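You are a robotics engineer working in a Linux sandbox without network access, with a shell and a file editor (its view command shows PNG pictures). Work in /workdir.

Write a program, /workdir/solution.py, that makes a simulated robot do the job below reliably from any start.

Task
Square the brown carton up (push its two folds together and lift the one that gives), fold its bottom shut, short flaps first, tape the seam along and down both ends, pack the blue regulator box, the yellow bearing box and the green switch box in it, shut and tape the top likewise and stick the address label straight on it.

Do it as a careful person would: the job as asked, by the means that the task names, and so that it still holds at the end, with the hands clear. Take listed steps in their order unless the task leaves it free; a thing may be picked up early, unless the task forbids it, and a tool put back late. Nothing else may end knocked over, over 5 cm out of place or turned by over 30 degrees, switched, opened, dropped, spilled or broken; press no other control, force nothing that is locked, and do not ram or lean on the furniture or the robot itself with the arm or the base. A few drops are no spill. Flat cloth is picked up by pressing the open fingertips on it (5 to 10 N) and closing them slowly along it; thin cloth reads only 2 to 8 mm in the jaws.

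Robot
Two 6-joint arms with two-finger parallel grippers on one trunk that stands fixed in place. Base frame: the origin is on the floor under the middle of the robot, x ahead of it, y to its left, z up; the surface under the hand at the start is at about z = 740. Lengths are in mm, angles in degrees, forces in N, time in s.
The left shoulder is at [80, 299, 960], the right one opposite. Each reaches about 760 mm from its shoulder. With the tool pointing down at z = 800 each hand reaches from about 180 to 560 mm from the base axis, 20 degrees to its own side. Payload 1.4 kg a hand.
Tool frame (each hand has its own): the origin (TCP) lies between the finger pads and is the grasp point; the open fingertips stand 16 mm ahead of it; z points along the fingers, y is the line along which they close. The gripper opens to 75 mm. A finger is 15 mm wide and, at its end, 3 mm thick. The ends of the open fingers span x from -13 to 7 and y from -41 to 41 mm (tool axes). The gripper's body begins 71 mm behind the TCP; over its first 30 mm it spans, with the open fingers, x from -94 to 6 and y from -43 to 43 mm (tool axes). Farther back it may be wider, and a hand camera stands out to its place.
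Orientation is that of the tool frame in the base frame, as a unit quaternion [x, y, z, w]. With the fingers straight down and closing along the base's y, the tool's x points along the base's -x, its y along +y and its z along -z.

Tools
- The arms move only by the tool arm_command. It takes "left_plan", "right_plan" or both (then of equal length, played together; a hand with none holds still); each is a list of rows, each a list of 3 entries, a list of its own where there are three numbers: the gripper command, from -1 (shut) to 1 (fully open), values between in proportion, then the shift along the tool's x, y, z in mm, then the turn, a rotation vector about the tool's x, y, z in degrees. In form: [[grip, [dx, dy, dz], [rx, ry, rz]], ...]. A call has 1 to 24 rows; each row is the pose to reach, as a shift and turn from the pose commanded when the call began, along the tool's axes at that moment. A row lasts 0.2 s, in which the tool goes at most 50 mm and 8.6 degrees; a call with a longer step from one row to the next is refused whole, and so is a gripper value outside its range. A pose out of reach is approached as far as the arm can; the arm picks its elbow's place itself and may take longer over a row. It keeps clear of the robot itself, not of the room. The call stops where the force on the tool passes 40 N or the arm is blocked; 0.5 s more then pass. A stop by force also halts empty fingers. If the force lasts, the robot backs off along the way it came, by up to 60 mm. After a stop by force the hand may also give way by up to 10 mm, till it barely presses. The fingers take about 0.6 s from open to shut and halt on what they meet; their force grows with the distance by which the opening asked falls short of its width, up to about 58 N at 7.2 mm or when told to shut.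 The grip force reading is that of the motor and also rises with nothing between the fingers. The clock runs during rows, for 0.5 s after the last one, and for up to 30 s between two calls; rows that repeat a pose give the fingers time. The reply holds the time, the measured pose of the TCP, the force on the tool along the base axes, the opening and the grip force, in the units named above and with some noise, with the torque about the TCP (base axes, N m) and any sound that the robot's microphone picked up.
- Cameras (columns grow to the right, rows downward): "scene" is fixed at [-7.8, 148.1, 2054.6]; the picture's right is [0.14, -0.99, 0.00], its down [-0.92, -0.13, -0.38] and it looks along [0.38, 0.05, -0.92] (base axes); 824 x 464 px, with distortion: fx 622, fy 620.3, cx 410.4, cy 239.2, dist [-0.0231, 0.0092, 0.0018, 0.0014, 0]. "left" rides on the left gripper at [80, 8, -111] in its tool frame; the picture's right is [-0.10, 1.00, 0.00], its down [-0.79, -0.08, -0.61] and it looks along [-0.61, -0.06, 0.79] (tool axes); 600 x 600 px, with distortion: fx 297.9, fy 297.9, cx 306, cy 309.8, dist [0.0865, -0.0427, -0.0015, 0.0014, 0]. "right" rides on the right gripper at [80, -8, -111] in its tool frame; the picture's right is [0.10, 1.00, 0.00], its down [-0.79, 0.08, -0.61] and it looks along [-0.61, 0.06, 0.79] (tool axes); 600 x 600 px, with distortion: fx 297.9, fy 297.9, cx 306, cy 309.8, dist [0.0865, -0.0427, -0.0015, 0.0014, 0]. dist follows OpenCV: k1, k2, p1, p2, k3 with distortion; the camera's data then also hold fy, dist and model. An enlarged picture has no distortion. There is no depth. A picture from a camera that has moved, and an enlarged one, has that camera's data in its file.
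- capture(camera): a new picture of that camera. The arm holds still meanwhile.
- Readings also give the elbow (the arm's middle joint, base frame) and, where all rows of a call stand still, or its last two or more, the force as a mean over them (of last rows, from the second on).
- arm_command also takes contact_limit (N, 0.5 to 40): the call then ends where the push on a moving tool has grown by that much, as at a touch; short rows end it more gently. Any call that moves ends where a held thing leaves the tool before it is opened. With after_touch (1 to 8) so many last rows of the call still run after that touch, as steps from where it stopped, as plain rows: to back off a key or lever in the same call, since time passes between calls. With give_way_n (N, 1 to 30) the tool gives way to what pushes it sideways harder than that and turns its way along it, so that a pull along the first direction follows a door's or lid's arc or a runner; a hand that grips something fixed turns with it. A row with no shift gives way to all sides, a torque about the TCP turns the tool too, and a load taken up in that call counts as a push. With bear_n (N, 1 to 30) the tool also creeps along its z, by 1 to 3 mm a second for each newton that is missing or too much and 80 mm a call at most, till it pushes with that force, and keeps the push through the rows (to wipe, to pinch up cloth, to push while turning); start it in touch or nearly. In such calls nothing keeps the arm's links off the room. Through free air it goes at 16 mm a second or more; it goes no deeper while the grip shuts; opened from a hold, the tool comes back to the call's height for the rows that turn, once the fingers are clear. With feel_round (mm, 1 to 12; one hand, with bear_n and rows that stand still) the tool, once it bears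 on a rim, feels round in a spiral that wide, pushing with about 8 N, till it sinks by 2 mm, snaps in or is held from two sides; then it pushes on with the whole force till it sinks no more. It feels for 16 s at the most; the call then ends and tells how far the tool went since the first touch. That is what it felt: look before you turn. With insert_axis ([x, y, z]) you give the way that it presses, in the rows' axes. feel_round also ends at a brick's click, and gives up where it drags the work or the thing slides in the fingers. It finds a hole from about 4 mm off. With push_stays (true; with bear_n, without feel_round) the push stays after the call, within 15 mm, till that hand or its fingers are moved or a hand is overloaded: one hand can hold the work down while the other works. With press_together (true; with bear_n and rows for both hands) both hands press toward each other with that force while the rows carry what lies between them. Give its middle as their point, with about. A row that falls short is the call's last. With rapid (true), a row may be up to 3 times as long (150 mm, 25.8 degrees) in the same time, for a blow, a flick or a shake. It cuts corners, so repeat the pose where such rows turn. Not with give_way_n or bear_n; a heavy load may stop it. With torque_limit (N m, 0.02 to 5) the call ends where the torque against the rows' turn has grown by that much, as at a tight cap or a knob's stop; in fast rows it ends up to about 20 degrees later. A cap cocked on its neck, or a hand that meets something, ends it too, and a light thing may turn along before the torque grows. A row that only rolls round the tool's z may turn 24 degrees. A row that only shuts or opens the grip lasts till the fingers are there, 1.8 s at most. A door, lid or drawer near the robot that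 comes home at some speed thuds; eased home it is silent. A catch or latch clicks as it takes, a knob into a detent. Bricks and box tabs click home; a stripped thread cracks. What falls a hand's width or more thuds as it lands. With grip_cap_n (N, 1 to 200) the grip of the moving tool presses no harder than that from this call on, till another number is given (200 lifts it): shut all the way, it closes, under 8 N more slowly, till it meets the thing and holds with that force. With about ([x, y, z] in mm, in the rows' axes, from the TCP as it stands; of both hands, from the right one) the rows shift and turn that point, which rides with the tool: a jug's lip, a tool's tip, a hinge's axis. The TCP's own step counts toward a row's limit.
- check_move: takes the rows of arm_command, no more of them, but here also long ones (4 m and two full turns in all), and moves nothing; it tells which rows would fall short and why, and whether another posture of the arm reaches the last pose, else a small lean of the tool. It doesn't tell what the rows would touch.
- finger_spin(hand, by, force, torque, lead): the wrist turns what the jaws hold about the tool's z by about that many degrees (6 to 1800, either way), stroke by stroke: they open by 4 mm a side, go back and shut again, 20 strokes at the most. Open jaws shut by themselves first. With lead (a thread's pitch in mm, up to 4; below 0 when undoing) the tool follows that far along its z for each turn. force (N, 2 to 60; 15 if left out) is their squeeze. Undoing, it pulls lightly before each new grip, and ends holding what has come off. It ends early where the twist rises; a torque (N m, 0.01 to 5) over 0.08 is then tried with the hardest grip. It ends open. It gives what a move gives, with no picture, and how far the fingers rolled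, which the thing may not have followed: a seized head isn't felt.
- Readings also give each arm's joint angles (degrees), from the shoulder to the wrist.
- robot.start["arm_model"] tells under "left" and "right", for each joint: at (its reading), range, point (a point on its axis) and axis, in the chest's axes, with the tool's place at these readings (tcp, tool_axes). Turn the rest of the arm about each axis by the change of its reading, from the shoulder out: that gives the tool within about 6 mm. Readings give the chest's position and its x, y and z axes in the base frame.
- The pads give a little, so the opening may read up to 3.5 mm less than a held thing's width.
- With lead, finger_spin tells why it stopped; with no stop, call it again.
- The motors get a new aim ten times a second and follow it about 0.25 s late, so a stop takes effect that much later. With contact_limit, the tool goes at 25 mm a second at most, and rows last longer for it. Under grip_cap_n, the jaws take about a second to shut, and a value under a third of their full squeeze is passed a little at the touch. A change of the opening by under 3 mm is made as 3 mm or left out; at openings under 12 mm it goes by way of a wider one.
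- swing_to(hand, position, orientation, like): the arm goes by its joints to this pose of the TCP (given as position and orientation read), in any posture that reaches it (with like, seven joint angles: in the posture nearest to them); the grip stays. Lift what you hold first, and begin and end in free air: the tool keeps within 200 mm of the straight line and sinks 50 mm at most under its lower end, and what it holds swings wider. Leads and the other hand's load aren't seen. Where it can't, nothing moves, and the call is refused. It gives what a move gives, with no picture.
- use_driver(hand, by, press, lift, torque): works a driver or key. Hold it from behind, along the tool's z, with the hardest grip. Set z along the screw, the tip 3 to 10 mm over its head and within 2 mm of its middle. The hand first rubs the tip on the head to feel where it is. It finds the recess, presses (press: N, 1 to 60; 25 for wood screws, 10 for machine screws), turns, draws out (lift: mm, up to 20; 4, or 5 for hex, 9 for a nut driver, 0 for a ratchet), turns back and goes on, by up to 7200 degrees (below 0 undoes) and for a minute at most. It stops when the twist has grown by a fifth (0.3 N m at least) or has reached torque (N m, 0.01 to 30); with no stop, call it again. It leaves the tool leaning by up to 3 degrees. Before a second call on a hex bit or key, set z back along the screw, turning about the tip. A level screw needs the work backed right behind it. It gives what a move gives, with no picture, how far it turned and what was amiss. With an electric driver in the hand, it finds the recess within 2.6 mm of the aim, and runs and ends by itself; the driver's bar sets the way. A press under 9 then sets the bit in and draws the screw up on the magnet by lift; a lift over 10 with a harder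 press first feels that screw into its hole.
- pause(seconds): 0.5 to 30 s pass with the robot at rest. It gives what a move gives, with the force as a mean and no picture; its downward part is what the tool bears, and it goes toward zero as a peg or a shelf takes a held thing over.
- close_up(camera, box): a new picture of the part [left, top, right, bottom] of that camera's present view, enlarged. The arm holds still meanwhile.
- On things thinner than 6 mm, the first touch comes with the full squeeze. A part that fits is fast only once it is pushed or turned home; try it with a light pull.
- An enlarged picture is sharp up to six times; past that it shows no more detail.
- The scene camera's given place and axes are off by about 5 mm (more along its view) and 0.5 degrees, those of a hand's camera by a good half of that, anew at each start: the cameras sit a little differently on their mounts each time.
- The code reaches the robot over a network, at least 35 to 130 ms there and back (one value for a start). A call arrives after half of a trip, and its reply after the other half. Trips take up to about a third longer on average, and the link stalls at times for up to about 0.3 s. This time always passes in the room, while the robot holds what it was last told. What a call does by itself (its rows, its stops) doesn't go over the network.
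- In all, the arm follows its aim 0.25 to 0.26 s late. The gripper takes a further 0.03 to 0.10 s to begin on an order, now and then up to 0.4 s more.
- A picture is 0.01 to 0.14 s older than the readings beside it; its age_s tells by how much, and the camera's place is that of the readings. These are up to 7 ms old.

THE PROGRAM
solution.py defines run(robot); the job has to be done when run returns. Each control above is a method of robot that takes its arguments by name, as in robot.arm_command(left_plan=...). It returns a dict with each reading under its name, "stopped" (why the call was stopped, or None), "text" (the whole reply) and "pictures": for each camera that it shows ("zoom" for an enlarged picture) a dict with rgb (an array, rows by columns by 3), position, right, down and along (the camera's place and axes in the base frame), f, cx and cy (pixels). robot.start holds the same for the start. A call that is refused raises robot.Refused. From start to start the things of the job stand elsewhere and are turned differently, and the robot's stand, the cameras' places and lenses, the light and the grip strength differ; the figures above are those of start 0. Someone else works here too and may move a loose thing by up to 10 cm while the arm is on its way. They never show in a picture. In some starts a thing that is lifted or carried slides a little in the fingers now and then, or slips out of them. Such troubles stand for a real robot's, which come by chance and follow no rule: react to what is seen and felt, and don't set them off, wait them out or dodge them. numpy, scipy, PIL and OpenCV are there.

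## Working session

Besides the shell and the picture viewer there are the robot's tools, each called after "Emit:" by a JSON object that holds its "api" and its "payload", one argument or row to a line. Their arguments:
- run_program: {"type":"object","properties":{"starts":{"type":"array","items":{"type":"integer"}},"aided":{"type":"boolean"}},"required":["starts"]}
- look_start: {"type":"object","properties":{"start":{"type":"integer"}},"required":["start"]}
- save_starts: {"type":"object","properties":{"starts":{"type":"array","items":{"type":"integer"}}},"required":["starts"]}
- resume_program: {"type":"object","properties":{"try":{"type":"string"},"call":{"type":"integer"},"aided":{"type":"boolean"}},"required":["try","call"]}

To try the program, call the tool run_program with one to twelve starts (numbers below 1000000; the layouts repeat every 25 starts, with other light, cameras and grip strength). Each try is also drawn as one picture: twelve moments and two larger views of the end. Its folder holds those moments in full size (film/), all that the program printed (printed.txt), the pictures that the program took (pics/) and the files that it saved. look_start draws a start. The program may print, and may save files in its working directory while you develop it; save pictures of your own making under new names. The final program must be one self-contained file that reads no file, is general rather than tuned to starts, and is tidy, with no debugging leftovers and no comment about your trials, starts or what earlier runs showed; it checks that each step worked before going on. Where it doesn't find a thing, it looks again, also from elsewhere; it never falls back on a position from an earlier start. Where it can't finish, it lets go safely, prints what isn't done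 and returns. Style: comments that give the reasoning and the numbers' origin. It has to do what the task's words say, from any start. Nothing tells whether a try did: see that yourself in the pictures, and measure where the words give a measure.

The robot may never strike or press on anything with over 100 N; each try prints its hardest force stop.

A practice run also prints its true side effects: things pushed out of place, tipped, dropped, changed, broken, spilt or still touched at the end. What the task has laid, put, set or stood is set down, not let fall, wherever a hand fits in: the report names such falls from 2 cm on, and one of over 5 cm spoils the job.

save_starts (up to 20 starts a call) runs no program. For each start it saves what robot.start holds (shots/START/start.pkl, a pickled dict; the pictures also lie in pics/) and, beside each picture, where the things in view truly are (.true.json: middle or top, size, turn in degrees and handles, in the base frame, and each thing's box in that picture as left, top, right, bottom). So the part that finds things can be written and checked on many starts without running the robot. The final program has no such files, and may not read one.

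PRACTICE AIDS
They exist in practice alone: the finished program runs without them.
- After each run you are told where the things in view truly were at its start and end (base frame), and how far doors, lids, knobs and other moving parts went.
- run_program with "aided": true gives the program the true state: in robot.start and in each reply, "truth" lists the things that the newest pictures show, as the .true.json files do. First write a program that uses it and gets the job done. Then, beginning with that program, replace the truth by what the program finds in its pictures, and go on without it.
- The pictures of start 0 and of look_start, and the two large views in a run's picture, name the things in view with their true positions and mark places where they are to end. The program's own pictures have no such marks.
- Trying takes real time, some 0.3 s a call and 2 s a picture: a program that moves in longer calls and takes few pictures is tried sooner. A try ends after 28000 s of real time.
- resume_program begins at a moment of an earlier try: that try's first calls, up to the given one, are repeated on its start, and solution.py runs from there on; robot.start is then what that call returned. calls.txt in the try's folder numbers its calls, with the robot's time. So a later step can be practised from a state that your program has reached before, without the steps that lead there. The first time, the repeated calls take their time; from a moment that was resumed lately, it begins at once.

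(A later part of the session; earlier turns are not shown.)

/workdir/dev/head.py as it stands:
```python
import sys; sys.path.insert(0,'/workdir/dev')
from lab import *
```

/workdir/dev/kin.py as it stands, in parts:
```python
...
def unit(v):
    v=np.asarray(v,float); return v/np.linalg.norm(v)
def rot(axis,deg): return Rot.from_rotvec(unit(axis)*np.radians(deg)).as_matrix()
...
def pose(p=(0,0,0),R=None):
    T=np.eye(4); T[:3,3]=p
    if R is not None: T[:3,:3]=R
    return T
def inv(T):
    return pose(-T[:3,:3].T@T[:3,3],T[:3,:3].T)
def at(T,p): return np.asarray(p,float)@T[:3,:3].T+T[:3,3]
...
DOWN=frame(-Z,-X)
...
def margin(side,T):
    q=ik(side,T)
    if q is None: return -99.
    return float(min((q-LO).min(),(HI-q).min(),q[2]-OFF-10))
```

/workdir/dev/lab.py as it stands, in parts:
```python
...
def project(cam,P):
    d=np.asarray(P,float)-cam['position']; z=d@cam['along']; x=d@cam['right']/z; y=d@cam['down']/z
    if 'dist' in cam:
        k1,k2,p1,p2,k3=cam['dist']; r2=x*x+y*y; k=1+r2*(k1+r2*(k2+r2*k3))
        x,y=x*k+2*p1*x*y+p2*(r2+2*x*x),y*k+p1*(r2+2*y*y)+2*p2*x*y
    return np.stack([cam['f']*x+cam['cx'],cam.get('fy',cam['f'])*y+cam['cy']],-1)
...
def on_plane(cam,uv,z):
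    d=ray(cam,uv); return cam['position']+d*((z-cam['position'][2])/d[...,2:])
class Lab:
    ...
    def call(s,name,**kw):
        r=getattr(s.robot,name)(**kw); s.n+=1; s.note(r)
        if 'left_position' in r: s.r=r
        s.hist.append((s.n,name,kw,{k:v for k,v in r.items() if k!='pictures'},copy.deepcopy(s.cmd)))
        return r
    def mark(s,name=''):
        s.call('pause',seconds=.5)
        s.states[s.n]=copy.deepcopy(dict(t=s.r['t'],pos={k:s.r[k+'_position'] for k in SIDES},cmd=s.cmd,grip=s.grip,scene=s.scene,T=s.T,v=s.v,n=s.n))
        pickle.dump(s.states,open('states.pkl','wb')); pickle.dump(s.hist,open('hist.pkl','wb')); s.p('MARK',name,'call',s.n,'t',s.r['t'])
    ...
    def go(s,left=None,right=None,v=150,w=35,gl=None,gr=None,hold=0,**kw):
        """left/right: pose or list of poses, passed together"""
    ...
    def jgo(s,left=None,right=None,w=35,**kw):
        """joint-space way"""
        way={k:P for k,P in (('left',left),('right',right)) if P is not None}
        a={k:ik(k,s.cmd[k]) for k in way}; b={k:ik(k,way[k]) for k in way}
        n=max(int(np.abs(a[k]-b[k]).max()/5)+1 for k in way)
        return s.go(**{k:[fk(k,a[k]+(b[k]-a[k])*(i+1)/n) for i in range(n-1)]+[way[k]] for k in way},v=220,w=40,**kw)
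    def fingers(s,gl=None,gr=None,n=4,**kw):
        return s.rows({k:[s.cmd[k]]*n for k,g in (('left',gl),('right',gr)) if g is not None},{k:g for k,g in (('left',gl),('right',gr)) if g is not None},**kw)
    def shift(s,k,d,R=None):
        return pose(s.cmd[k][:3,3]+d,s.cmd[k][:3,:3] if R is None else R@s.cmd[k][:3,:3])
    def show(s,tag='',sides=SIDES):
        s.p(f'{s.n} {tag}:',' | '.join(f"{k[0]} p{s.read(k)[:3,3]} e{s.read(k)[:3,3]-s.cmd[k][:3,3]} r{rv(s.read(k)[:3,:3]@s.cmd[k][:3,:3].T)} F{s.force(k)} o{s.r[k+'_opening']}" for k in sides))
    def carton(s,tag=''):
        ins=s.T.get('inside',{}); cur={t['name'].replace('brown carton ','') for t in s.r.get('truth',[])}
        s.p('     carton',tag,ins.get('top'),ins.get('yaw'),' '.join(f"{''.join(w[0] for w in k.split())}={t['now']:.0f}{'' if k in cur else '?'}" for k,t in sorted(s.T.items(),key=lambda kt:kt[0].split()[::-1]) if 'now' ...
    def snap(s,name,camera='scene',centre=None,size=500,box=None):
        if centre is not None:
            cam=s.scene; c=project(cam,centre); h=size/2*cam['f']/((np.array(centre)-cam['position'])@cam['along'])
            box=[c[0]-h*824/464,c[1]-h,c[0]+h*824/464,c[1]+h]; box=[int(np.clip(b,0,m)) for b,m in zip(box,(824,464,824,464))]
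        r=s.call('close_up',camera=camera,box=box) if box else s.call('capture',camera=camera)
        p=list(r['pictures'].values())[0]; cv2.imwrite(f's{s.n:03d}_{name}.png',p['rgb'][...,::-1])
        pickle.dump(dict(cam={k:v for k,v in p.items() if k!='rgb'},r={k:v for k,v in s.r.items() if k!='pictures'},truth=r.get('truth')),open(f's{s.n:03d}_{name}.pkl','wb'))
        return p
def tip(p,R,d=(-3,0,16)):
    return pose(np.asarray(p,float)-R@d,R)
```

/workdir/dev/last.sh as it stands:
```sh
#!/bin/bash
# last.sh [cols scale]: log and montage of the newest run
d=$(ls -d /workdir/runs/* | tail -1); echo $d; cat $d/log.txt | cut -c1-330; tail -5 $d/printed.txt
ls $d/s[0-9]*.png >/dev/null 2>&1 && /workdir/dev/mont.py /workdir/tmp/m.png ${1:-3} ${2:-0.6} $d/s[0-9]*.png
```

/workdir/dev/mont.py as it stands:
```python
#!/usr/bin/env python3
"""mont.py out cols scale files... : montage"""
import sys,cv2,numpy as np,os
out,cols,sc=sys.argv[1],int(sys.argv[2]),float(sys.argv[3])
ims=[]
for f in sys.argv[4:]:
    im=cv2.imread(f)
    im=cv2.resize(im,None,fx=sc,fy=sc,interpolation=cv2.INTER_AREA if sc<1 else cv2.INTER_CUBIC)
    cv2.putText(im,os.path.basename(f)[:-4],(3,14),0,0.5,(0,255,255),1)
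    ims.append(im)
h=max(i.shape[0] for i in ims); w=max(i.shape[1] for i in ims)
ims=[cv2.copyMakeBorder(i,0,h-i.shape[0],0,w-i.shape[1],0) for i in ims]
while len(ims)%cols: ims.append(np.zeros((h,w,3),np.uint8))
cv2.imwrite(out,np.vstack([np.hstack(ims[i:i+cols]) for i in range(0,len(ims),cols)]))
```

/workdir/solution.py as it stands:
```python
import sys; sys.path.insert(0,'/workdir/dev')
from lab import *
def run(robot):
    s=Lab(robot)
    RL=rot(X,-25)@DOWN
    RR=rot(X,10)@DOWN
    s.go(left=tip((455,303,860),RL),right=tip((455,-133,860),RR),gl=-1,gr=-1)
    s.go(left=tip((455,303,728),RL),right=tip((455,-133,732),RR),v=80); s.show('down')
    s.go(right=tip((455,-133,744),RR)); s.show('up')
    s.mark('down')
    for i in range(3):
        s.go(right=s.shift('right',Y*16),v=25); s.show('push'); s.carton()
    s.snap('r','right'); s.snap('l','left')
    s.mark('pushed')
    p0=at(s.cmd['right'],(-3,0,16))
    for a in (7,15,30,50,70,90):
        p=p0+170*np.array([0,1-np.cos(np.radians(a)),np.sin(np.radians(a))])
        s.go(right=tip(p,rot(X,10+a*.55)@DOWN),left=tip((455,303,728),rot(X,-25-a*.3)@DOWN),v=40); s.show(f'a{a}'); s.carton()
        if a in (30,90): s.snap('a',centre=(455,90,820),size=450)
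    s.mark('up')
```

```bash
/workdir/dev/last.sh 2 0.6
```

```text
/workdir/runs/009_start0
2 down: l p[456.1 310.6 756. ] e[ 4.1  0.8 13.5] r[ 0.3 -0.8  0.1] F[-1.2  0.8  6.5] o0.0 | r p[ 455.4 -136.4  753.9] e[ 3.4 -0.6  6.1] r[-0.1 -0.9 -0.3] F[0.2 0.4 1.4] o0.0
3 up: l p[456.1 310.6 756. ] e[ 4.1  0.8 13.5] r[ 0.3 -0.8  0.2] F[-1.4  0.1  5.4] o0.0 | r p[ 450.7 -137.4  755.4] e[-1.3 -1.6 -4.4] r[-0.5  0.1 -0.2] F[ 5.1  1.8 -1.6] o0.0
MARK down call 4 t 6.5
5 push: l p[456.1 310.5 756. ] e[ 4.1  0.7 13.5] r[ 0.2 -0.8  0.2] F[-1.5  0.4  5.6] o0.0 | r p[ 452.5 -123.4  760.7] e[ 0.5 -3.6  0.9] r[-0.2 -0.4 -0.2] F[-3.7 -1.5  0.3] o0.0
     carton  [410.0, 175.0, 828.0] -90.0 bbf=0 fbf=0 lbf=0 btf=0 ftf=0 ltf=0 bw=178 lw=2
6 push: l p[456.1 310.5 756. ] e[ 4.1  0.7 13.5] r[ 0.2 -0.8  0.2] F[-0.1  0.1  5.6] o0.0 | r p[ 453.  -108.2  762.3] e[ 1.  -4.4  2.5] r[-0.1 -0.4 -0.2] F[-9.2 -2.9  1.4] o0.0
     carton  [411.0, 180.0, 828.0] -90.0 bbf=0 fbf=0 lbf=0 btf=0 ftf=0 ltf=0 bw=178 lw=2
7 push: l p[456.1 310.5 756. ] e[ 4.1  0.7 13.5] r[ 0.2 -0.8  0.2] F[-1.3 -0.1  5.1] o0.0 | r p[ 453.  -102.6  763.1] e[  1.  -14.8   3.3] r[-1.9 -0.2 -0.5] F[-6.7 -5.5  2. ] o0.0
     carton  [411.0, 184.0, 829.0] -90.0 bbf=0 fbf=0 lbf=0 btf=0 ftf=0 ltf=0 bw=178 lw=2
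MARK pushed call 10 t 12.0
11 a7: l p[456.2 311.4 756. ] e[ 4.2  1.1 13.8] r[ 0.2 -0.8  0.5] F[-0.4 -0.2  4.8] o0.0 | r p[ 448.3 -103.1  767.3] e[ -3.7 -15.5 -13. ] r[-4.1  1.1 -0.3] F[ 4.6 -1.8 -3.7] o0.0
     carton  [410.0, 185.0, 830.0] -91.0 bbf=0 fbf=0 lbf=0 rbf=-0 btf=0 ftf=0? ltf=0 bw=178 lw=2 rw=2
12 a15: l p[456.2 311.3 755.7] e[ 4.2  0.4 13.8] r[ 0.2 -0.8  0.7] F[-3.2 -0.8  5.6] o0.0 | r p[ 449.7 -102.1  791.5] e[ -2.3 -17.9 -11.7] r[-4.7  0.5 -0.4] F[ 4.8 -1.1 -1.6] o0.0
     carton  [411.0, 191.0, 837.0] -91.0 bbf=0 fbf=0 lbf=0 rbf=-0 btf=0 ftf=0? ltf=0 bw=178 lw=2 rw=2
13 a30: l p[456.2 312.  755.4] e[ 4.2  0.1 14.1] r[-0.4 -0.4  0.7] F[-4.  -1.4  4.9] o0.0 | r p[450.  -97.3 826.8] e[ -2.  -27.9 -16.5] r[-6.5  1.  -0.9] F[ 2.5 -4.4 -1.9] o0.0
     carton  [411.0, 200.0, 847.0] -91.0 bbf=0 fbf=0 lbf=0 rbf=-0 btf=0 ftf=0 ltf=0 bw=178 lw=2 rw=2
15 a50: l p[457.2 320.6 755.5] e[ 5.2  7.3 15.2] r[ 1.  -0.7  1. ] F[-0.1  2.4  5.7] o0.0 | r p[452.7 -63.8 870. ] e[  0.7 -29.8 -16.9] r[-6.5  1.2 -1.9] F[ 2.8 -4.4 -1.3] o0.0
     carton  [412.0, 199.0, 836.0] -90.0 bbf=0 fbf=0 lbf=0 rbf=-0 btf=0 ftf=0 ltf=0 bw=148 lw=32 rw=32
16 a70: l p[457.2 321.7 755.5] e[ 5.2  7.2 16.4] r[ 0.8 -0.7  1.3] F[-3.8  1.9  6.2] o0.0 | r p[454.5   5.1 908.9] e[ 2.5 -9.8 -5.4] r[-1.3  0.9 -1.1] F[ 1.7 -2.6  0.2] o0.0
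     carton  [411.0, 191.0, 829.0] -89.0 bbf=0 fbf=0 lbf=0 rbf=-0 btf=0 ftf=0 ltf=0 bw=112 lw=68 rw=68
17 a90: l p[457.8 323.1 755. ] e[ 5.8  7.5 17.1] r[ 0.6 -0.2  1.1] F[-3.1  0.1  5.1] o0.0 | r p[457.4  64.9 927.7] e[ 5.4 -6.3  5.6] r[-0.4 -0.9 -0.8] F[-4.9 -4.   1.3] o0.0
     carton  [409.0, 194.0, 833.0] -90.0 bbf=0 fbf=0 lbf=0 rbf=-0 btf=0 ftf=0 ltf=0 bw=93 lw=87 rw=87
MARK up call 19 t 24.1
```

View /workdir/tmp/m.png

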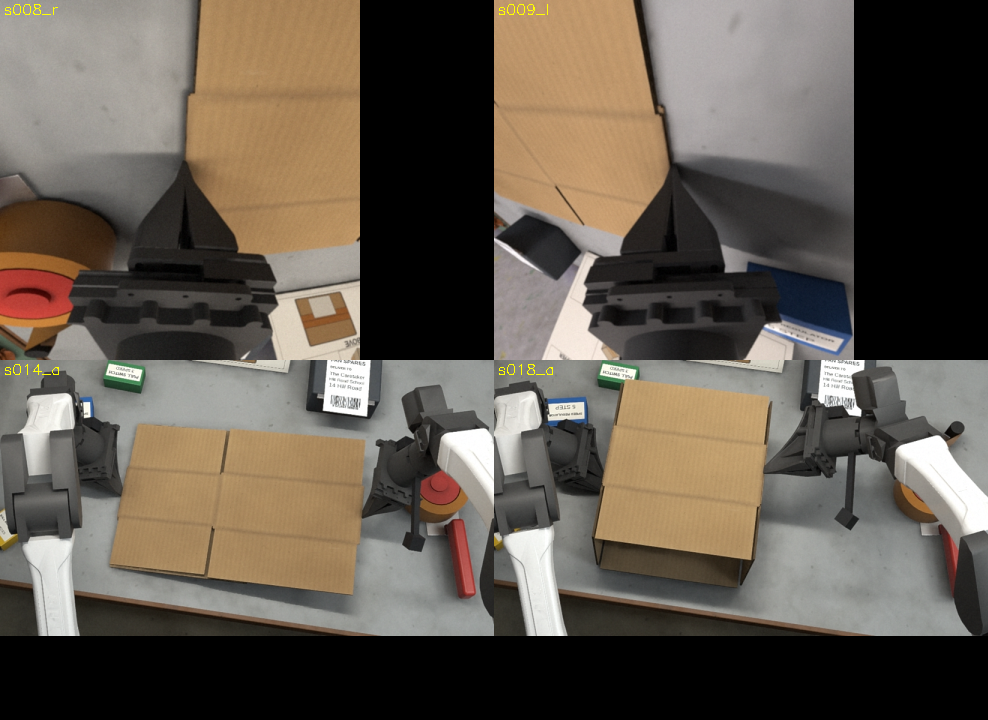

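```bash
cd /workdir; cat dev/head.py - > solution.py <<'E'
def run(robot):
    s=Lab(robot)
    RR=rot(X,60)@DOWN
    s.go(left=tip((455,303,728),rot(X,-58)@DOWN))
    def P(a): return np.array([455,-85,744])+170*np.array([0,1-np.cos(np.radians(a)),np.sin(np.radians(a))])
    for y,z in ((20,890),(85,895),(30,890),(105,895),(30,890),(125,890),(30,890)):
        s.go(right=tip((455,y,z),RR),v=50); s.show(f'y{y}',['right']); s.carton()
        if y<50:
            s.call('pause',seconds=4); s.carton('after 4s')
    s.mark('sq')
    s.go(left=tip((455,345,800),rot(X,-58)@DOWN)); s.go(left=pose((300,450,950),DOWN)); s.carton()
    s.snap('a',centre=(455,130,820),size=450)
    s.mark('free')
    # fold the back bottom flap (on top) down
    R=rot(X,30)@DOWN
    s.go(right=[tip((400,20,980),RR),tip((340,170,980),R)])
    for a in (20,45,70,90):
        p=np.array([402,170,915])+62*np.array([-np.cos(np.radians(a)),0,-np.sin(np.radians(a))])
        s.go(right=tip(p,R),v=40); s.show(f'flap{a}',['right']); s.carton()
    s.snap('a',centre=(455,130,820),size=450)
    s.go(right=[s.shift('right',-X*90),tip((300,170,980),R)]); s.carton(); s.call('pause',seconds=5); s.carton()
    s.snap('a',centre=(455,130,820),size=450)
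    s.mark()
E
```

```text
(no output)
```

Emit:
{"api": "resume_program", "payload": {
  "try": "009_start0",
  "call": 19,
  "aided": true
}}

```text
start 0: the program ran to its end; ended at 83 s after 27 calls; force stops 0; side effects: none; picture: runs/010_start0/film.png
truly, at the start (base frame, mm): blue regulator box middle [582.0, 418.0, 760.0], turned 102.0 degrees; brown carton inside top [410.0, 175.0, 828.0], turned -90.0 degrees; yellow bearing box middle [358.0, 490.0, 755.0], turned -133.0 degrees; green switch box middle [677.0, 339.0, 757.0], turned 87.0 degrees; address label middle [690.0, -60.0, 815.0], turned -90.0 degrees; brown carton back bottom flap middle [361.0, 5.0, 752.0], turned to 0.0 degrees (shut 90.0, open 0.0); brown carton back wall middle [455.0, 5.0, 752.0], turned to 178.0 degrees (shut 90.0, open 0.0); brown carton left bottom flap middle [365.0, 210.0, 749.0], turned to 0.0 degrees (shut 90.0, open 0.0); brown carton front bottom flap middle [361.0, 175.0, 742.0], turned to 0.0 degrees (shut 90.0, open 0.0); brown carton left wall middle [455.0, 210.0, 749.0], turned to 2.0 degrees (shut 90.0, open 0.0); brown carton back top flap middle [549.0, 5.0, 752.0], turned to 0.0 degrees (shut 90.0, open 0.0); red tape gun middle [499.0, -246.0, 769.0], turned 10.0 degrees; brown carton left top flap middle [545.0, 210.0, 749.0], turned to 0.0 degrees (shut 90.0, open 0.0); brown carton front top flap middle [549.0, 175.0, 742.0], turned to 0.0 degrees (shut 90.0, open 0.0)
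truly, at the end (base frame, mm): brown carton middle [440.0, 219.0, 742.0], turned -85.0 degrees; blue regulator box middle [582.0, 418.0, 760.0], turned 102.0 degrees; brown carton inside top [395.0, 215.0, 828.0], turned -85.0 degrees; yellow bearing box middle [358.0, 490.0, 755.0], turned -133.0 degrees; green switch box middle [677.0, 339.0, 757.0], turned 87.0 degrees; address label middle [690.0, -60.0, 815.0], turned -90.0 degrees; brown carton back bottom flap middle [359.0, 69.0, 839.0], turned to 0.0 degrees (shut 90.0, open 0.0); brown carton back wall middle [452.0, 77.0, 839.0], turned to 146.7 degrees (shut 90.0, open 0.0); brown carton left bottom flap middle [346.0, 261.0, 792.0], turned to 0.1 degrees (shut 90.0, open 0.0); brown carton right bottom flap middle [367.0, 20.0, 789.0], turned to -0.0 degrees (shut 90.0, open 0.0); brown carton front bottom flap middle [346.0, 211.0, 742.0], turned to 0.1 degrees (shut 90.0, open 0.0); brown carton left wall middle [436.0, 269.0, 792.0], turned to 33.3 degrees (shut 90.0, open 0.0); brown carton back top flap middle [546.0, 86.0, 839.0], turned to 0.0 degrees (shut 90.0, open 0.0); brown carton left top flap middle [525.0, 277.0, 792.0], turned to 0.0 degrees (shut 90.0, open 0.0); brown carton right top flap middle [546.0, 35.0, 789.0], turned to -0.0 degrees (shut 90.0, open 0.0); brown carton front top flap middle [533.0, 227.0, 742.0], turned to 0.2 degrees (shut 90.0, open 0.0)
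truly, parts that move: brown carton back bottom flap turns from 90 (shut) to 0 (open) degrees: 0 at the start, 0 to 0 on the way, 0 at the end; brown carton back wall turns from 90 (shut) to 0 (open) degrees: 178 at the start, 75.8 to 178 on the way, 146.7 at the end; brown carton left bottom flap turns from 90 (shut) to 0 (open) degrees: 0 at the start, 0 to 0.1 on the way, 0.1 at the end; brown carton front bottom flap turns from 90 (shut) to 0 (open) degrees: 0 at the start, 0 to 0.2 on the way, 0.1 at the end; brown carton left wall turns from 90 (shut) to 0 (open) degrees: 2 at the start, 2 to 104.2 on the way, 33.3 at the end; brown carton back top flap turns from 90 (shut) to 0 (open) degrees: 0 at the start, 0 to 0 on the way, 0 at the end; brown carton left top flap turns from 90 (shut) to 0 (open) degrees: 0 at the start, 0 to 0 on the way, 0 at the end; brown carton front top flap turns from 90 (shut) to 0 (open) degrees: 0 at the start, 0 to 0.2 on the way, 0.2 at the end
```

```bash
/workdir/dev/last.sh 3 0.6
```

```text
/workdir/runs/010_start0
resumed from /workdir/runs/009_start0/states.pkl 19
21 y20: r p[453.2   7.2 906.8] e[1.2 1.1 8.8] r[ 1.7 -0.   0.5] F[4.7 0.7 1.3] o0.0
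     carton  [409.0, 193.0, 829.0] -90.0 bbf=0 fbf=0 lbf=0 rbf=-0? btf=0 ftf=0 ltf=0 rtf=-0? bw=111 lw=69 rw=87?
     carton after 4s [409.0, 193.0, 829.0] -90.0 bbf=0 fbf=0 lbf=0 rbf=-0? btf=0 ftf=0 ltf=0 rtf=-0? bw=112 lw=68 rw=87?
23 y85: r p[452.6  68.6 920.2] e[ 0.6 -2.5 17.2] r[ 1.8 -0.8  0.7] F[-3.2 -3.3  4.3] o0.0
     carton  [409.0, 192.0, 829.0] -90.0 bbf=0 fbf=0 lbf=0 rbf=-0? btf=0 ftf=0 ltf=0 rtf=-0? bw=90 lw=90 rw=87?
24 y30: r p[453.9  19.2 911. ] e[ 1.9  3.1 13. ] r[ 2.3 -0.4  0.9] F[3.  0.3 2. ] o0.0
     carton  [409.0, 193.0, 829.0] -90.0 bbf=0 fbf=0 lbf=0 rbf=-0? btf=0 ftf=0 ltf=0 rtf=-0? bw=107 lw=73 rw=87?
     carton after 4s [409.0, 193.0, 829.0] -90.0 bbf=0 fbf=0 lbf=0 rbf=-0? btf=0 ftf=0 ltf=0 rtf=-0? bw=107 lw=73 rw=87?
26 y105: r p[452.5  89.5 920.2] e[ 0.5 -1.6 17.2] r[ 1.8 -0.8  0.7] F[-4.8 -2.4  3.5] o0.0
     carton  [409.0, 192.0, 830.0] -90.0 bbf=0 fbf=0 lbf=0 rbf=-0? btf=0 ftf=0 ltf=0 rtf=-0? bw=83 lw=97 rw=87?
27 y30: r p[453.8  18.6 911.4] e[ 1.8  2.5 13.4] r[ 2.4 -0.3  0.8] F[8.  1.2 2.8] o0.0
     carton  [409.0, 193.0, 829.0] -90.0 bbf=0 fbf=0 lbf=0 rbf=-0? btf=0 ftf=0 ltf=0 rtf=-0? bw=107 lw=73 rw=87?
     carton after 4s [409.0, 193.0, 829.0] -90.0 bbf=0 fbf=0 lbf=0 rbf=-0? btf=0 ftf=0 ltf=0 rtf=-0? bw=107 lw=73 rw=87?
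29 y125: r p[452.7 111.1 917.1] e[ 0.7 -0.  19.1] r[ 2.4 -1.1  0.8] F[-6.8 -3.8  2.1] o0.0
     carton  [409.0, 192.0, 830.0] -90.0 bbf=0 fbf=0 lbf=0 rbf=-0? btf=0 ftf=0 ltf=0 rtf=-0? bw=76 lw=104 rw=87?
30 y30: r p[454.9  18.4 911.5] e[ 2.9  2.3 13.5] r[ 2.6 -0.7  0.7] F[7.7 2.2 1.8] o0.0
     carton  [409.0, 193.0, 829.0] -90.0 bbf=0 fbf=0 lbf=0 rbf=-0? btf=0 ftf=0 ltf=0 rtf=-0? bw=107 lw=73 rw=87?
     carton after 4s [409.0, 193.0, 829.0] -90.0 bbf=0 fbf=0 lbf=0 rbf=-0? btf=0 ftf=0 ltf=0 rtf=-0? bw=107 lw=73 rw=87?
MARK sq call 32 t 59.5
   margin left -7 [452.  358.6 808.5] [-24.6  76.5  42.   95.2  39.5 -40.8]
   !! 33 left hand out of reach, approached as far as the arm can: row 3 (row 3: joint 4 at its end (1 is at the shoulder); short by 19.0 mm and 0.0 degrees)
     carton  [397.0, 214.0, 828.0] -85.0 bbf=0 fbf=0 lbf=0 rbf=-0? btf=0 ftf=0 ltf=0 rtf=-0? bw=142 lw=38 rw=87?
MARK free call 36 t 64.3
38 flap20: r p[340.9 162.9 907.9] e[0.2 0.9 0.2] r[-0.1  0.3 -0.2] F[6.5 6.7 1.2] o0.0
     carton  [397.0, 214.0, 828.0] -85.0 bbf=0 fbf=0 lbf=0 rbf=-0 btf=0 ftf=0? ltf=0 rtf=-0 bw=142 lw=38 rw=38
39 flap45: r p[352.5 160.5 887.4] e[-2.7 -1.5  2.4] r[-0.5  0.1 -0.1] F[-4.7 -4.  -0.9] o0.0
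     carton  [397.0, 214.0, 828.0] -85.0 bbf=0 fbf=0 lbf=0 rbf=-0 btf=0 ftf=0? ltf=0 rtf=-0 bw=142 lw=38 rw=38
40 flap70: r p[377.1 162.8 874.9] e[-0.7  0.8  4.3] r[ 0.2 -0.7 -0.2] F[-7.3 -5.9 -0.3] o0.0
     carton  [397.0, 214.0, 828.0] -85.0 bbf=0 fbf=0 lbf=0 rbf=-0 btf=0 ftf=0 ltf=0 rtf=-0? bw=142 lw=38 rw=38
41 flap90: r p[398.3 163.5 870.9] e[-0.7  1.5  4. ] r[ 0.2 -0.7 -0.2] F[-7.5 -7.3 -1.8] o0.0
     carton  [397.0, 214.0, 828.0] -85.0 bbf=0 fbf=0 lbf=0 rbf=-0 btf=0 ftf=0 ltf=0 rtf=-0? bw=142 lw=38 rw=38
     carton  [395.0, 215.0, 828.0] -85.0 bbf=0 fbf=0 lbf=0 rbf=-0 btf=0 ftf=0 ltf=0 rtf=-0 bw=147 lw=33 rw=38?
     carton  [395.0, 215.0, 828.0] -85.0 bbf=0 fbf=0 lbf=0 rbf=-0 btf=0 ftf=0 ltf=0 rtf=-0 bw=147 lw=33 rw=38?
MARK  call 46 t 82.7
```

View /workdir/tmp/m.png

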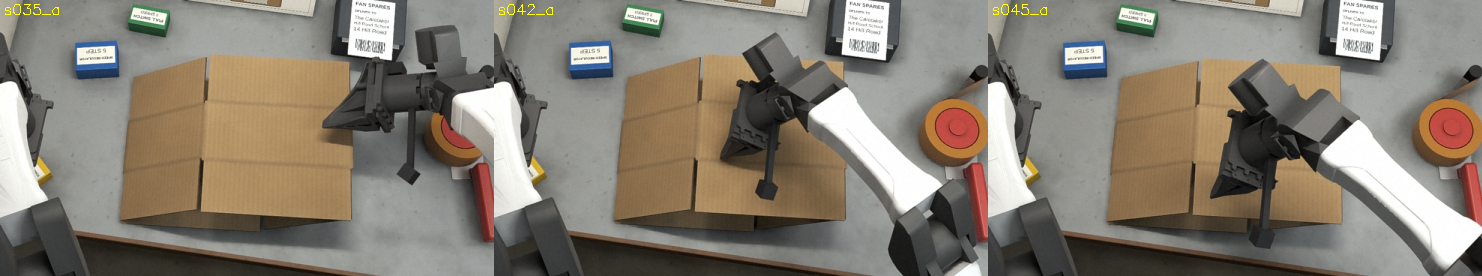

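```bash
cd /workdir; cat dev/head.py - > solution.py <<'E'
def run(robot):
    s=Lab(robot)
    def P(a):
        a=np.radians(a); return tip(np.array([455,82,742])+155*np.array([0,-np.cos(a),np.sin(a)]),rot(X,min(65,10+np.degrees(a)*.7))@DOWN)
    cur=70
    def to(a):
        nonlocal cur
        s.go(right=[P(b) for b in np.linspace(cur,a,int(abs(a-cur)/10)+2)[1:]],v=80); cur=a; s.show(f'a{a}',['right']); s.carton()
    to(25); to(105); s.call('pause',seconds=25); to(25); to(125); s.snap('a',centre=(455,130,820),size=450); to(25); s.call('pause',seconds=10); s.carton()
    to(125);to(25); to(92)
    s.mark()
E
```

```text
(no output)
```

Emit:
{"api": "resume_program", "payload": {
  "try": "010_start0",
  "call": 32,
  "aided": true
}}

```text
start 0: the program ran to its end; ended at 131 s after 12 calls; force stops 0; side effects: carton right is still touched; carton left is still touched; picture: runs/011_start0/film.png
truly, at the start (base frame, mm): blue regulator box middle [582.0, 418.0, 760.0], turned 102.0 degrees; brown carton inside top [410.0, 175.0, 828.0], turned -90.0 degrees; yellow bearing box middle [358.0, 490.0, 755.0], turned -133.0 degrees; green switch box middle [677.0, 339.0, 757.0], turned 87.0 degrees; address label middle [690.0, -60.0, 815.0], turned -90.0 degrees; brown carton back bottom flap middle [361.0, 5.0, 752.0], turned to 0.0 degrees (shut 90.0, open 0.0); brown carton back wall middle [455.0, 5.0, 752.0], turned to 178.0 degrees (shut 90.0, open 0.0); brown carton left bottom flap middle [365.0, 210.0, 749.0], turned to 0.0 degrees (shut 90.0, open 0.0); brown carton front bottom flap middle [361.0, 175.0, 742.0], turned to 0.0 degrees (shut 90.0, open 0.0); brown carton left wall middle [455.0, 210.0, 749.0],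 turned to 2.0 degrees (shut 90.0, open 0.0); brown carton back top flap middle [549.0, 5.0, 752.0], turned to 0.0 degrees (shut 90.0, open 0.0); red tape gun middle [499.0, -246.0, 769.0], turned 10.0 degrees; brown carton left top flap middle [545.0, 210.0, 749.0], turned to 0.0 degrees (shut 90.0, open 0.0); brown carton front top flap middle [549.0, 175.0, 742.0], turned to 0.0 degrees (shut 90.0, open 0.0)
truly, at the end (base frame, mm): brown carton middle [450.0, 195.0, 770.0], turned -90.0 degrees; blue regulator box middle [582.0, 418.0, 760.0], turned 102.0 degrees; yellow bearing box middle [358.0, 490.0, 755.0], turned -133.0 degrees; green switch box middle [677.0, 339.0, 757.0], turned 87.0 degrees; address label middle [690.0, -60.0, 815.0], turned -90.0 degrees; brown carton right wall middle [449.0, 72.0, 885.0], turned to 73.9 degrees (shut 90.0, open 0.0); brown carton left wall middle [448.0, 310.0, 830.0], turned to 73.9 degrees (shut 90.0, open 0.0); brown carton right top flap middle [539.0, 73.0, 886.0], turned to -0.0 degrees (shut 90.0, open 0.0); brown carton right bottom flap middle [359.0, 71.0, 883.0], turned to -0.0 degrees (shut 90.0, open 0.0); brown carton left top flap middle [538.0, 311.0, 831.0], turned to 0.0 degrees (shut 90.0, open 0.0); brown carton left bottom flap middle [358.0, 309.0, 828.0], turned to 0.0 degrees (shut 90.0, open 0.0); brown carton back wall middle [447.0, 187.0, 944.0], turned to 106.1 degrees (shut 90.0, open 0.0); brown carton front top flap middle [544.0, 196.0, 772.0], turned to 0.0 degrees (shut 90.0, open 0.0); brown carton back top flap middle [541.0, 188.0, 945.0], turned to 0.0 degrees (shut 90.0, open 0.0); brown carton front bottom flap middle [356.0, 194.0, 769.0], turned to 0.5 degrees (shut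 90.0, open 0.0); brown carton back bottom flap middle [353.0, 186.0, 942.0], turned to 0.0 degrees (shut 90.0, open 0.0)
truly, parts that move: brown carton back bottom flap turns from 90 (shut) to 0 (open) degrees: 0 at the start, 0 to 0 on the way, 0 at the end; brown carton back wall turns from 90 (shut) to 0 (open) degrees: 178 at the start, 75.8 to 178 on the way, 106.1 at the end; brown carton left bottom flap turns from 90 (shut) to 0 (open) degrees: 0 at the start, 0 to 0 on the way, 0 at the end; brown carton front bottom flap turns from 90 (shut) to 0 (open) degrees: 0 at the start, 0 to 0.5 on the way, 0.5 at the end; brown carton left wall turns from 90 (shut) to 0 (open) degrees: 2 at the start, 2 to 104.2 on the way, 73.9 at the end; brown carton back top flap turns from 90 (shut) to 0 (open) degrees: 0 at the start, 0 to 0 on the way, 0 at the end; brown carton left top flap turns from 90 (shut) to 0 (open) degrees: 0 at the start, 0 to 0 on the way, 0 at the end; brown carton front top flap turns from 90 (shut) to 0 (open) degrees: 0 at the start, 0 to 0 on the way, 0 at the end
```

```bash
/workdir/dev/last.sh 3 0.6 | sed 's/[lrbf][bt]f=-\?0?\? //g'
```

```text
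/workdir/runs/011_start0
resumed from /workdir/runs/010_start0/states.pkl 32
33 a25: r p[456.5 -78.7 829.1] e[  4.5 -12.8   7.4] r[-0.9 -1.1 -0.9] F[-0.5 -3.5  4. ] o0.0
     carton  [409.0, 193.0, 829.0] -90.0 bw=154 lw=26 rw=26
34 a105: r p[452.5 102.8 902.3] e[ 0.5 -4.8  3.8] r[-0.   0.2 -0.1] F[-6.1 -4.3  1.1] o0.0
     carton  [409.0, 193.0, 829.0] -90.0 bw=94 lw=86 rw=86
36 a25: r p[451.8 -66.5 826.5] e[-0.2 -0.6  4.8] r[ 0.7 -0.3 -0.3] F[-6.8 -1.3  1.8] o0.0
     carton  [409.0, 193.0, 829.0] -90.0 bw=142 lw=38 rw=38
37 a125: r p[449.6 154.7 873.4] e[-2.4 -1.7 -2.3] r[-0.1  0.6  0.4] F[-7.9 -5.1  1. ] o0.0
     carton  [399.0, 274.0, 885.0] -93.0 bw=119 lw=61 rw=61
39 a25: r p[452.4 -65.4 825.4] e[0.4 0.5 3.7] r[ 0.5 -0.2 -0.1] F[-3.2 -1.1  1.4] o0.0
     carton  [399.0, 274.0, 885.0] -93.0 bw=142 lw=38 rw=38
     carton  [399.0, 274.0, 885.0] -93.0 bw=142 lw=38 rw=38
41 a125: r p[447.6 153.9 873.1] e[-4.4 -2.5 -2.6] r[-0.4  0.8  0.4] F[-4.8 -3.9  0.7] o0.0
     carton  [398.0, 274.0, 885.0] -93.0 bw=119 lw=61 rw=61
42 a25: r p[451.2 -66.5 825.7] e[-0.8 -0.6  4. ] r[ 0.6 -0.1 -0.1] F[-3.5 -1.   0.4] o0.0
     carton  [398.0, 274.0, 885.0] -93.0 bw=142 lw=38 rw=38
43 a92: r p[451.1  67.  904.3] e[-0.9 -5.9  0.6] r[-0.2  0.5 -0.4] F[-5.6 -4.6  1.3] o0.0
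     carton  [398.0, 274.0, 885.0] -93.0 bw=106 lw=74 rw=74
MARK  call 44 t 131.1
```

```bash
cd /workdir; cat dev/head.py - > solution.py <<'E'
def run(robot):
    s=Lab(robot)
    def P(a,back=0,y0=73):
        b=np.radians(a); R=rot(X,90-max(30,min(a/2,45)))@DOWN
        return tip(np.array([455,y0,742])+170*np.array([0,-np.cos(b),np.sin(b)])-back*R[:,2],R)
    s.go(right=[P(60,0),P(38,40)],v=80); s.fingers(gr=-0.2); s.carton()
    cur=38
    def to(a,back=-35,**k):
        nonlocal cur
        s.go(right=[P(b,back,**k) for b in np.linspace(cur,a,int(abs(a-cur)/10)+2)[1:]],v=70); cur=a; s.show(f'a{a}',['right']); s.carton()
    to(38); to(60); to(92); s.snap('a',centre=(455,130,820),size=450); s.mark('V')
    to(105,-40)
    s.go(left=[tip((455,330,750),rot(X,-50)@DOWN),tip((455,400,830),rot(X,-30)@DOWN),pose((300,480,950),DOWN)]); s.carton()
    to(92); s.mark('V alone')
    to(125,-40); s.snap('a',centre=(455,130,820),size=450); to(70); to(40,0); to(30,40); s.call('pause',seconds=3); s.carton()
    s.snap('a',centre=(455,130,820),size=450)
    s.mark()
E
```

```text
(no output)
```

Emit:
{"api": "resume_program", "payload": {
  "try": "011_start0",
  "call": 44,
  "aided": true
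}}

```text
start 0: the program ran to its end; ended at 166 s after 19 calls; force stops 0; side effects: none; picture: runs/012_start0/film.png
truly, at the start (base frame, mm): blue regulator box middle [582.0, 418.0, 760.0], turned 102.0 degrees; brown carton inside top [410.0, 175.0, 828.0], turned -90.0 degrees; yellow bearing box middle [358.0, 490.0, 755.0], turned -133.0 degrees; green switch box middle [677.0, 339.0, 757.0], turned 87.0 degrees; address label middle [690.0, -60.0, 815.0], turned -90.0 degrees; brown carton back bottom flap middle [361.0, 5.0, 752.0], turned to 0.0 degrees (shut 90.0, open 0.0); brown carton back wall middle [455.0, 5.0, 752.0], turned to 178.0 degrees (shut 90.0, open 0.0); brown carton left bottom flap middle [365.0, 210.0, 749.0], turned to 0.0 degrees (shut 90.0, open 0.0); brown carton front bottom flap middle [361.0, 175.0, 742.0], turned to 0.0 degrees (shut 90.0, open 0.0); brown carton left wall middle [455.0, 210.0, 749.0], turned to 2.0 degrees (shut 90.0, open 0.0); brown carton back top flap middle [549.0, 5.0, 752.0], turned to 0.0 degrees (shut 90.0, open 0.0); red tape gun middle [499.0, -246.0, 769.0], turned 10.0 degrees; brown carton left top flap middle [545.0, 210.0, 749.0], turned to 0.0 degrees (shut 90.0, open 0.0); brown carton front top flap middle [549.0, 175.0, 742.0], turned to 0.0 degrees (shut 90.0, open 0.0)
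truly, at the end (base frame, mm): brown carton middle [459.0, 197.0, 742.0], turned -89.0 degrees; blue regulator box middle [582.0, 418.0, 760.0], turned 102.0 degrees; yellow bearing box middle [358.0, 490.0, 755.0], turned -133.0 degrees; green switch box middle [677.0, 339.0, 757.0], turned 87.0 degrees; address label middle [690.0, -60.0, 815.0], turned -90.0 degrees; red tape gun middle [499.0, -246.0, 769.0], turned 10.0 degrees; brown carton right wall middle [462.0, 50.0, 824.0], turned to 72.3 degrees (shut 90.0, open 0.0); brown carton right bottom flap middle [373.0, 48.0, 824.0], turned to -0.0 degrees (shut 90.0, open 0.0); brown carton right top flap middle [552.0, 52.0, 824.0], turned to -0.0 degrees (shut 90.0, open 0.0); brown carton left bottom flap middle [367.0, 291.0, 825.0], turned to 0.0 degrees (shut 90.0, open 0.0); brown carton back wall middle [460.0, 146.0, 907.0], turned to 107.7 degrees (shut 90.0, open 0.0); brown carton left wall middle [457.0, 293.0, 825.0], turned to 72.3 degrees (shut 90.0, open 0.0); brown carton back bottom flap middle [366.0, 144.0, 907.0], turned to 0.0 degrees (shut 90.0, open 0.0); label feeder middle [716.0, -60.0, 777.0], turned -90.0 degrees; brown carton back top flap middle [554.0, 148.0, 907.0], turned to 0.0 degrees (shut 90.0, open 0.0); brown carton left top flap middle [546.0, 296.0, 825.0], turned to 0.0 degrees (shut 90.0, open 0.0)
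truly, parts that move: brown carton back bottom flap turns from 90 (shut) to 0 (open) degrees: 0 at the start, 0 to 0 on the way, 0 at the end; brown carton back wall turns from 90 (shut) to 0 (open) degrees: 178 at the start, 45.3 to 178 on the way, 107.7 at the end; brown carton left bottom flap turns from 90 (shut) to 0 (open) degrees: 0 at the start, 0 to 0 on the way, 0 at the end; brown carton front bottom flap turns from 90 (shut) to 0 (open) degrees: 0 at the start, 0 to 0.5 on the way, 0.5 at the end; brown carton left wall turns from 90 (shut) to 0 (open) degrees: 2 at the start, 2 to 134.7 on the way, 72.3 at the end; brown carton back top flap turns from 90 (shut) to 0 (open) degrees: 0 at the start, 0 to 0 on the way, 0 at the end; brown carton left top flap turns from 90 (shut) to 0 (open) degrees: 0 at the start, 0 to 0 on the way, 0 at the end; brown carton front top flap turns from 90 (shut) to 0 (open) degrees: 0 at the start, 0 to 1.2 on the way, 1.1 at the end
```

```bash
/workdir/dev/last.sh 3 0.6 | sed 's/[lrbf][bt]f=-\?0?\? //g'
```

```text
/workdir/runs/012_start0
resumed from /workdir/runs/011_start0/states.pkl 44
     carton  [398.0, 274.0, 885.0] -93.0 bw=142 lw=38 rw=38
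47 a38: r p[454.4 -45.5 844.5] e[ 2.4 -1.   7.3] r[ 0.5 -0.6  0.2] F[ 1.3 -0.8  2.2] o30.1
     carton  [398.0, 274.0, 885.0] -93.0 bw=142 lw=38 rw=38
48 a60: r p[456.  -10.9 873.4] e[  4.  -15.4  -6.3] r[-0.3  0.4 -1.1] F[ 0.1 -6.5  0.4] o32.5
     carton  [398.0, 274.0, 885.0] -93.0 bw=128 lw=52 rw=52
   !! 49 stopped in row 6 (right hand): the held thing left the tool; the commanded pose is now the measured one
49 a92: r p[454.8  54.  912.8] e[0. 0. 0.] r[0. 0. 0.] F[ 1.5 -0.9 -0.5] o28.8
     carton  [398.0, 274.0, 885.0] -93.0 bw=99 lw=81 rw=81
MARK V call 51 t 143.3
52 a105: r p[454.3 136.  905.1] e[ 2.3  2.  15.9] r[ 2.3 -0.8  0.5] F[-8.6 -6.1  2. ] o29.1
     carton  [398.0, 274.0, 885.0] -93.0 bw=68 lw=112 rw=112
     carton  [398.0, 274.0, 885.0] -93.0 bw=68 lw=112 rw=112
54 a92: r p[455.9 102.1 913.4] e[ 3.9  9.7 14.9] r[ 2.8 -1.3  0.3] F[11.1  5.9  2.9] o29.1
     carton  [398.0, 274.0, 885.0] -93.0 bw=79 lw=101 rw=101
MARK V alone call 55 t 150.9
   margin right -99 [452.  187.5 864.3] None
   !! 56 right hand out of reach, approached as far as the arm can: row 9 (row 9: the arm is stretched; short by 5.0 mm and 0.0 degrees)
56 a125: r p[456.3 186.1 878.2] e[4.3 6.  9.5] r[ 1.8 -1.2 -0.1] F[-3.3 -3.7  1.3] o28.8
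     carton  [398.0, 274.0, 885.0] -93.0 bw=45 lw=135 rw=135
58 a70: r p[450.3  34.5 879.2] e[ -1.7   4.1 -11.6] r[-1.3  1.  -0.5] F[ 7.2  2.6 -0.9] o28.8
     carton  [414.0, 196.0, 828.0] -89.0 ftf=1 bw=100 lw=80 rw=80
59 a40: r p[453.8 -67.1 861.1] e[1.8 4.  1.8] r[-0.7 -1.2 -0.3] F[0.6 0.  1.1] o28.8
     carton  [414.0, 196.0, 828.0] -89.0 ftf=1? bw=108 lw=72 rw=72
60 a30: r p[ 449.7 -118.9  854. ] e[-2.3  3.8 -1. ] r[-0.9 -0.5 -0.1] F[-4.9  0.8  0.9] o28.8
     carton  [414.0, 196.0, 828.0] -89.0 ftf=1? bw=108 lw=72 rw=72
     carton  [414.0, 196.0, 828.0] -89.0 ftf=1? bw=108 lw=72 rw=72
MARK  call 63 t 165.6
```

View /workdir/tmp/m.png

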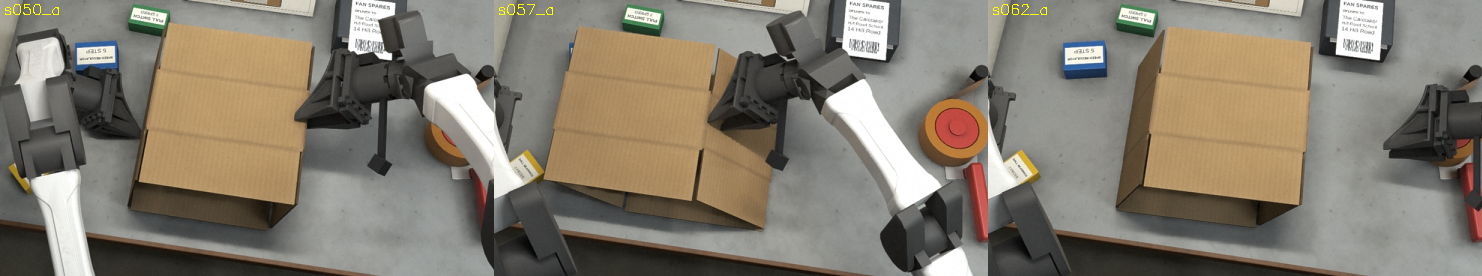

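```bash
cd /workdir
cd dev; python3 - <<'E'
from lab import *
import json
c={k:np.array(v) if isinstance(v,list) else v for k,v in json.load(open('/workdir/runs/005_start0/pics/010_zoom.json')).items()}
G=inv(pose((499,-246,769),rot(Z,10)))
for n,(u,v,z) in dict(roller=(1291,672,794),rollerL=(1272,672,794),rollerR=(1310,672,794),hub=(1224,824,798),rollL=(1135,822,793),rollR=(1309,832,793),core=(1283,832,793),hend=(1277,922,786),hL=(1261,930,786),hR=(1291,930,786),plate1=(1193,966,742),plate2=(1248,966,742),blade1=(1256,689,794),blade2=(1270,699,794),bladeb=(1228,737,744)).items():
    print(n,at(G,on_plane(c,(u-824,v-600),z)))
E
cd ..; cat dev/head.py - > solution.py <<'E'
def run(robot):
    s=Lab(robot)
    rng=np.random.default_rng(1)
    tgt=np.array([632,-240,770.])
    s.jgo(right=pose((300,-300,1000),DOWN),left=pose((300,300,1000),DOWN))
    for side,want in (('right',(520,-90,850)),('right',(560,-400,850)),('right',(640,-150,900))):
        best=None
        for i in range(20000):
            R=Rot.random(random_state=i).as_matrix(); look=unit(R@(np.array([-.61,0,.79])-0.45*np.array([-.79,0,-.61])))
            e=look@unit(tgt-want)
            if e<.95: continue
            T=pose(want-R@[80,0,-111],R)
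            if margin(side,T)>3 and min(at(T,[(0,0,16),(-94,43,-71),(-94,-43,-71),(-44,0,-200)])[:,2])>815:
                if best is None or e>best[0]: best=(e,T)
        if best is None: s.p('none'); continue
        T=best[1]; s.jgo(**{side:pose(T[:3,3]+[-20,0,50],T[:3,:3]) if margin(side,pose(T[:3,3]+[-20,0,50],T[:3,:3]))>0 else T}); s.go(**{side:T}); p=s.snap('g',side); u=project(p,tgt)
        s.snap('z',side,box=[int(np.clip(v,0,600)) for v in (u[0]-100,u[1]-100,u[0]+100,u[1]+100)])
        s.jgo(right=pose((300,-300,1000),DOWN))
    s.mark()
E
```

```text
roller [142.2 -47.5  25. ]
rollerL [142.6 -35.5  25. ]
rollerR [141.8 -59.6  25. ]
hub [39.1 13.  29. ]
rollL [44.2 65.9 24. ]
rollR [ 34.  -40.4  24. ]
core [ 34.5 -24.3  24. ]
hend [-21.2 -13.5  17. ]
hL [-26.   -2.9  17. ]
hR [-26.6 -21.1  17. ]
plate1 [-34.1  27.  -27. ]
plate2 [-35.2  -7.4 -27. ]
blade1 [131.1 -23.3  25. ]
blade2 [123.9 -31.   25. ]
bladeb [119.7 -19.2 -25. ]
```

Emit:
{"api": "run_program", "payload": {
  "starts": [0]
}}

```text
start 0: the program ran to its end; ended at 56 s after 17 calls; force stops 0; side effects: none; picture: runs/013_start0/film.png
truly, at the start (base frame, mm): blue regulator box middle [582.0, 418.0, 760.0], turned 102.0 degrees; brown carton inside top [410.0, 175.0, 828.0], turned -90.0 degrees; yellow bearing box middle [358.0, 490.0, 755.0], turned -133.0 degrees; green switch box middle [677.0, 339.0, 757.0], turned 87.0 degrees; address label middle [690.0, -60.0, 815.0], turned -90.0 degrees; brown carton back bottom flap middle [361.0, 5.0, 752.0], turned to 0.0 degrees (shut 90.0, open 0.0); brown carton back wall middle [455.0, 5.0, 752.0], turned to 178.0 degrees (shut 90.0, open 0.0); brown carton left bottom flap middle [365.0, 210.0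, 749.0], turned to 0.0 degrees (shut 90.0, open 0.0); brown carton front bottom flap middle [361.0, 175.0, 742.0], turned to 0.0 degrees (shut 90.0, open 0.0); brown carton left wall middle [455.0, 210.0, 749.0], turned to 2.0 degrees (shut 90.0, open 0.0); brown carton back top flap middle [549.0, 5.0, 752.0], turned to 0.0 degrees (shut 90.0, open 0.0); red tape gun middle [499.0, -246.0, 769.0], turned 10.0 degrees; brown carton left top flap middle [545.0, 210.0, 749.0], turned to 0.0 degrees (shut 90.0, open 0.0); brown carton front top flap middle [549.0, 175.0, 742.0], turned to 0.0 degrees (shut 90.0, open 0.0)
truly, at the end (base frame, mm): blue regulator box middle [582.0, 418.0, 760.0], turned 102.0 degrees; brown carton inside top [410.0, 175.0, 828.0], turned -90.0 degrees; yellow bearing box middle [358.0, 490.0, 755.0], turned -133.0 degrees; green switch box middle [677.0, 339.0, 757.0], turned 87.0 degrees; address label middle [690.0, -60.0, 815.0], turned -90.0 degrees; brown carton left bottom flap middle [365.0, 210.0, 749.0], turned to 0.0 degrees (shut 90.0, open 0.0); brown carton front bottom flap middle [361.0, 175.0, 742.0], turned to 0.0 degrees (shut 90.0, open 0.0); brown carton left wall middle [455.0, 210.0, 749.0], turned to 2.0 degrees (shut 90.0, open 0.0); red tape gun middle [501.0, -246.0, 769.0], turned 10.0 degrees; brown carton left top flap middle [545.0, 210.0, 749.0], turned to 0.0 degrees (shut 90.0, open 0.0); brown carton right bottom flap middle [365.0, -30.0, 745.0], turned to -0.0 degrees (shut 90.0, open 0.0); brown carton front top flap middle [549.0, 175.0, 742.0], turned to 0.0 degrees (shut 90.0, open 0.0); brown carton back bottom flap middle [361.0, 5.0, 752.0], turned to 0.0 degrees (shut 90.0, open 0.0); brown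 carton right wall middle [455.0, -30.0, 745.0], turned to 2.0 degrees (shut 90.0, open 0.0); brown carton back wall middle [455.0, 5.0, 752.0], turned to 178.0 degrees (shut 90.0, open 0.0)
truly, parts that move: brown carton back bottom flap turns from 90 (shut) to 0 (open) degrees: 0 at the start, 0 to 0 on the way, 0 at the end; brown carton back wall turns from 90 (shut) to 0 (open) degrees: 178 at the start, 178 to 178 on the way, 178 at the end; brown carton left bottom flap turns from 90 (shut) to 0 (open) degrees: 0 at the start, 0 to 0 on the way, 0 at the end; brown carton front bottom flap turns from 90 (shut) to 0 (open) degrees: 0 at the start, 0 to 0 on the way, 0 at the end; brown carton left wall turns from 90 (shut) to 0 (open) degrees: 2 at the start, 2 to 2 on the way, 2 at the end; brown carton back top flap turns from 90 (shut) to 0 (open) degrees: 0 at the start, 0 to 0 on the way, 0 at the end; brown carton left top flap turns from 90 (shut) to 0 (open) degrees: 0 at the start, 0 to 0 on the way, 0 at the end; brown carton front top flap turns from 90 (shut) to 0 (open) degrees: 0 at the start, 0 to 0 on the way, 0 at the end
```

```bash
cd /workdir; dev/last.sh; dev/mont.py tmp/m.png 3 1 runs/013*/s*_z.png
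```

```text
/workdir/runs/013_start0
MARK  call 17 t 56.4
```

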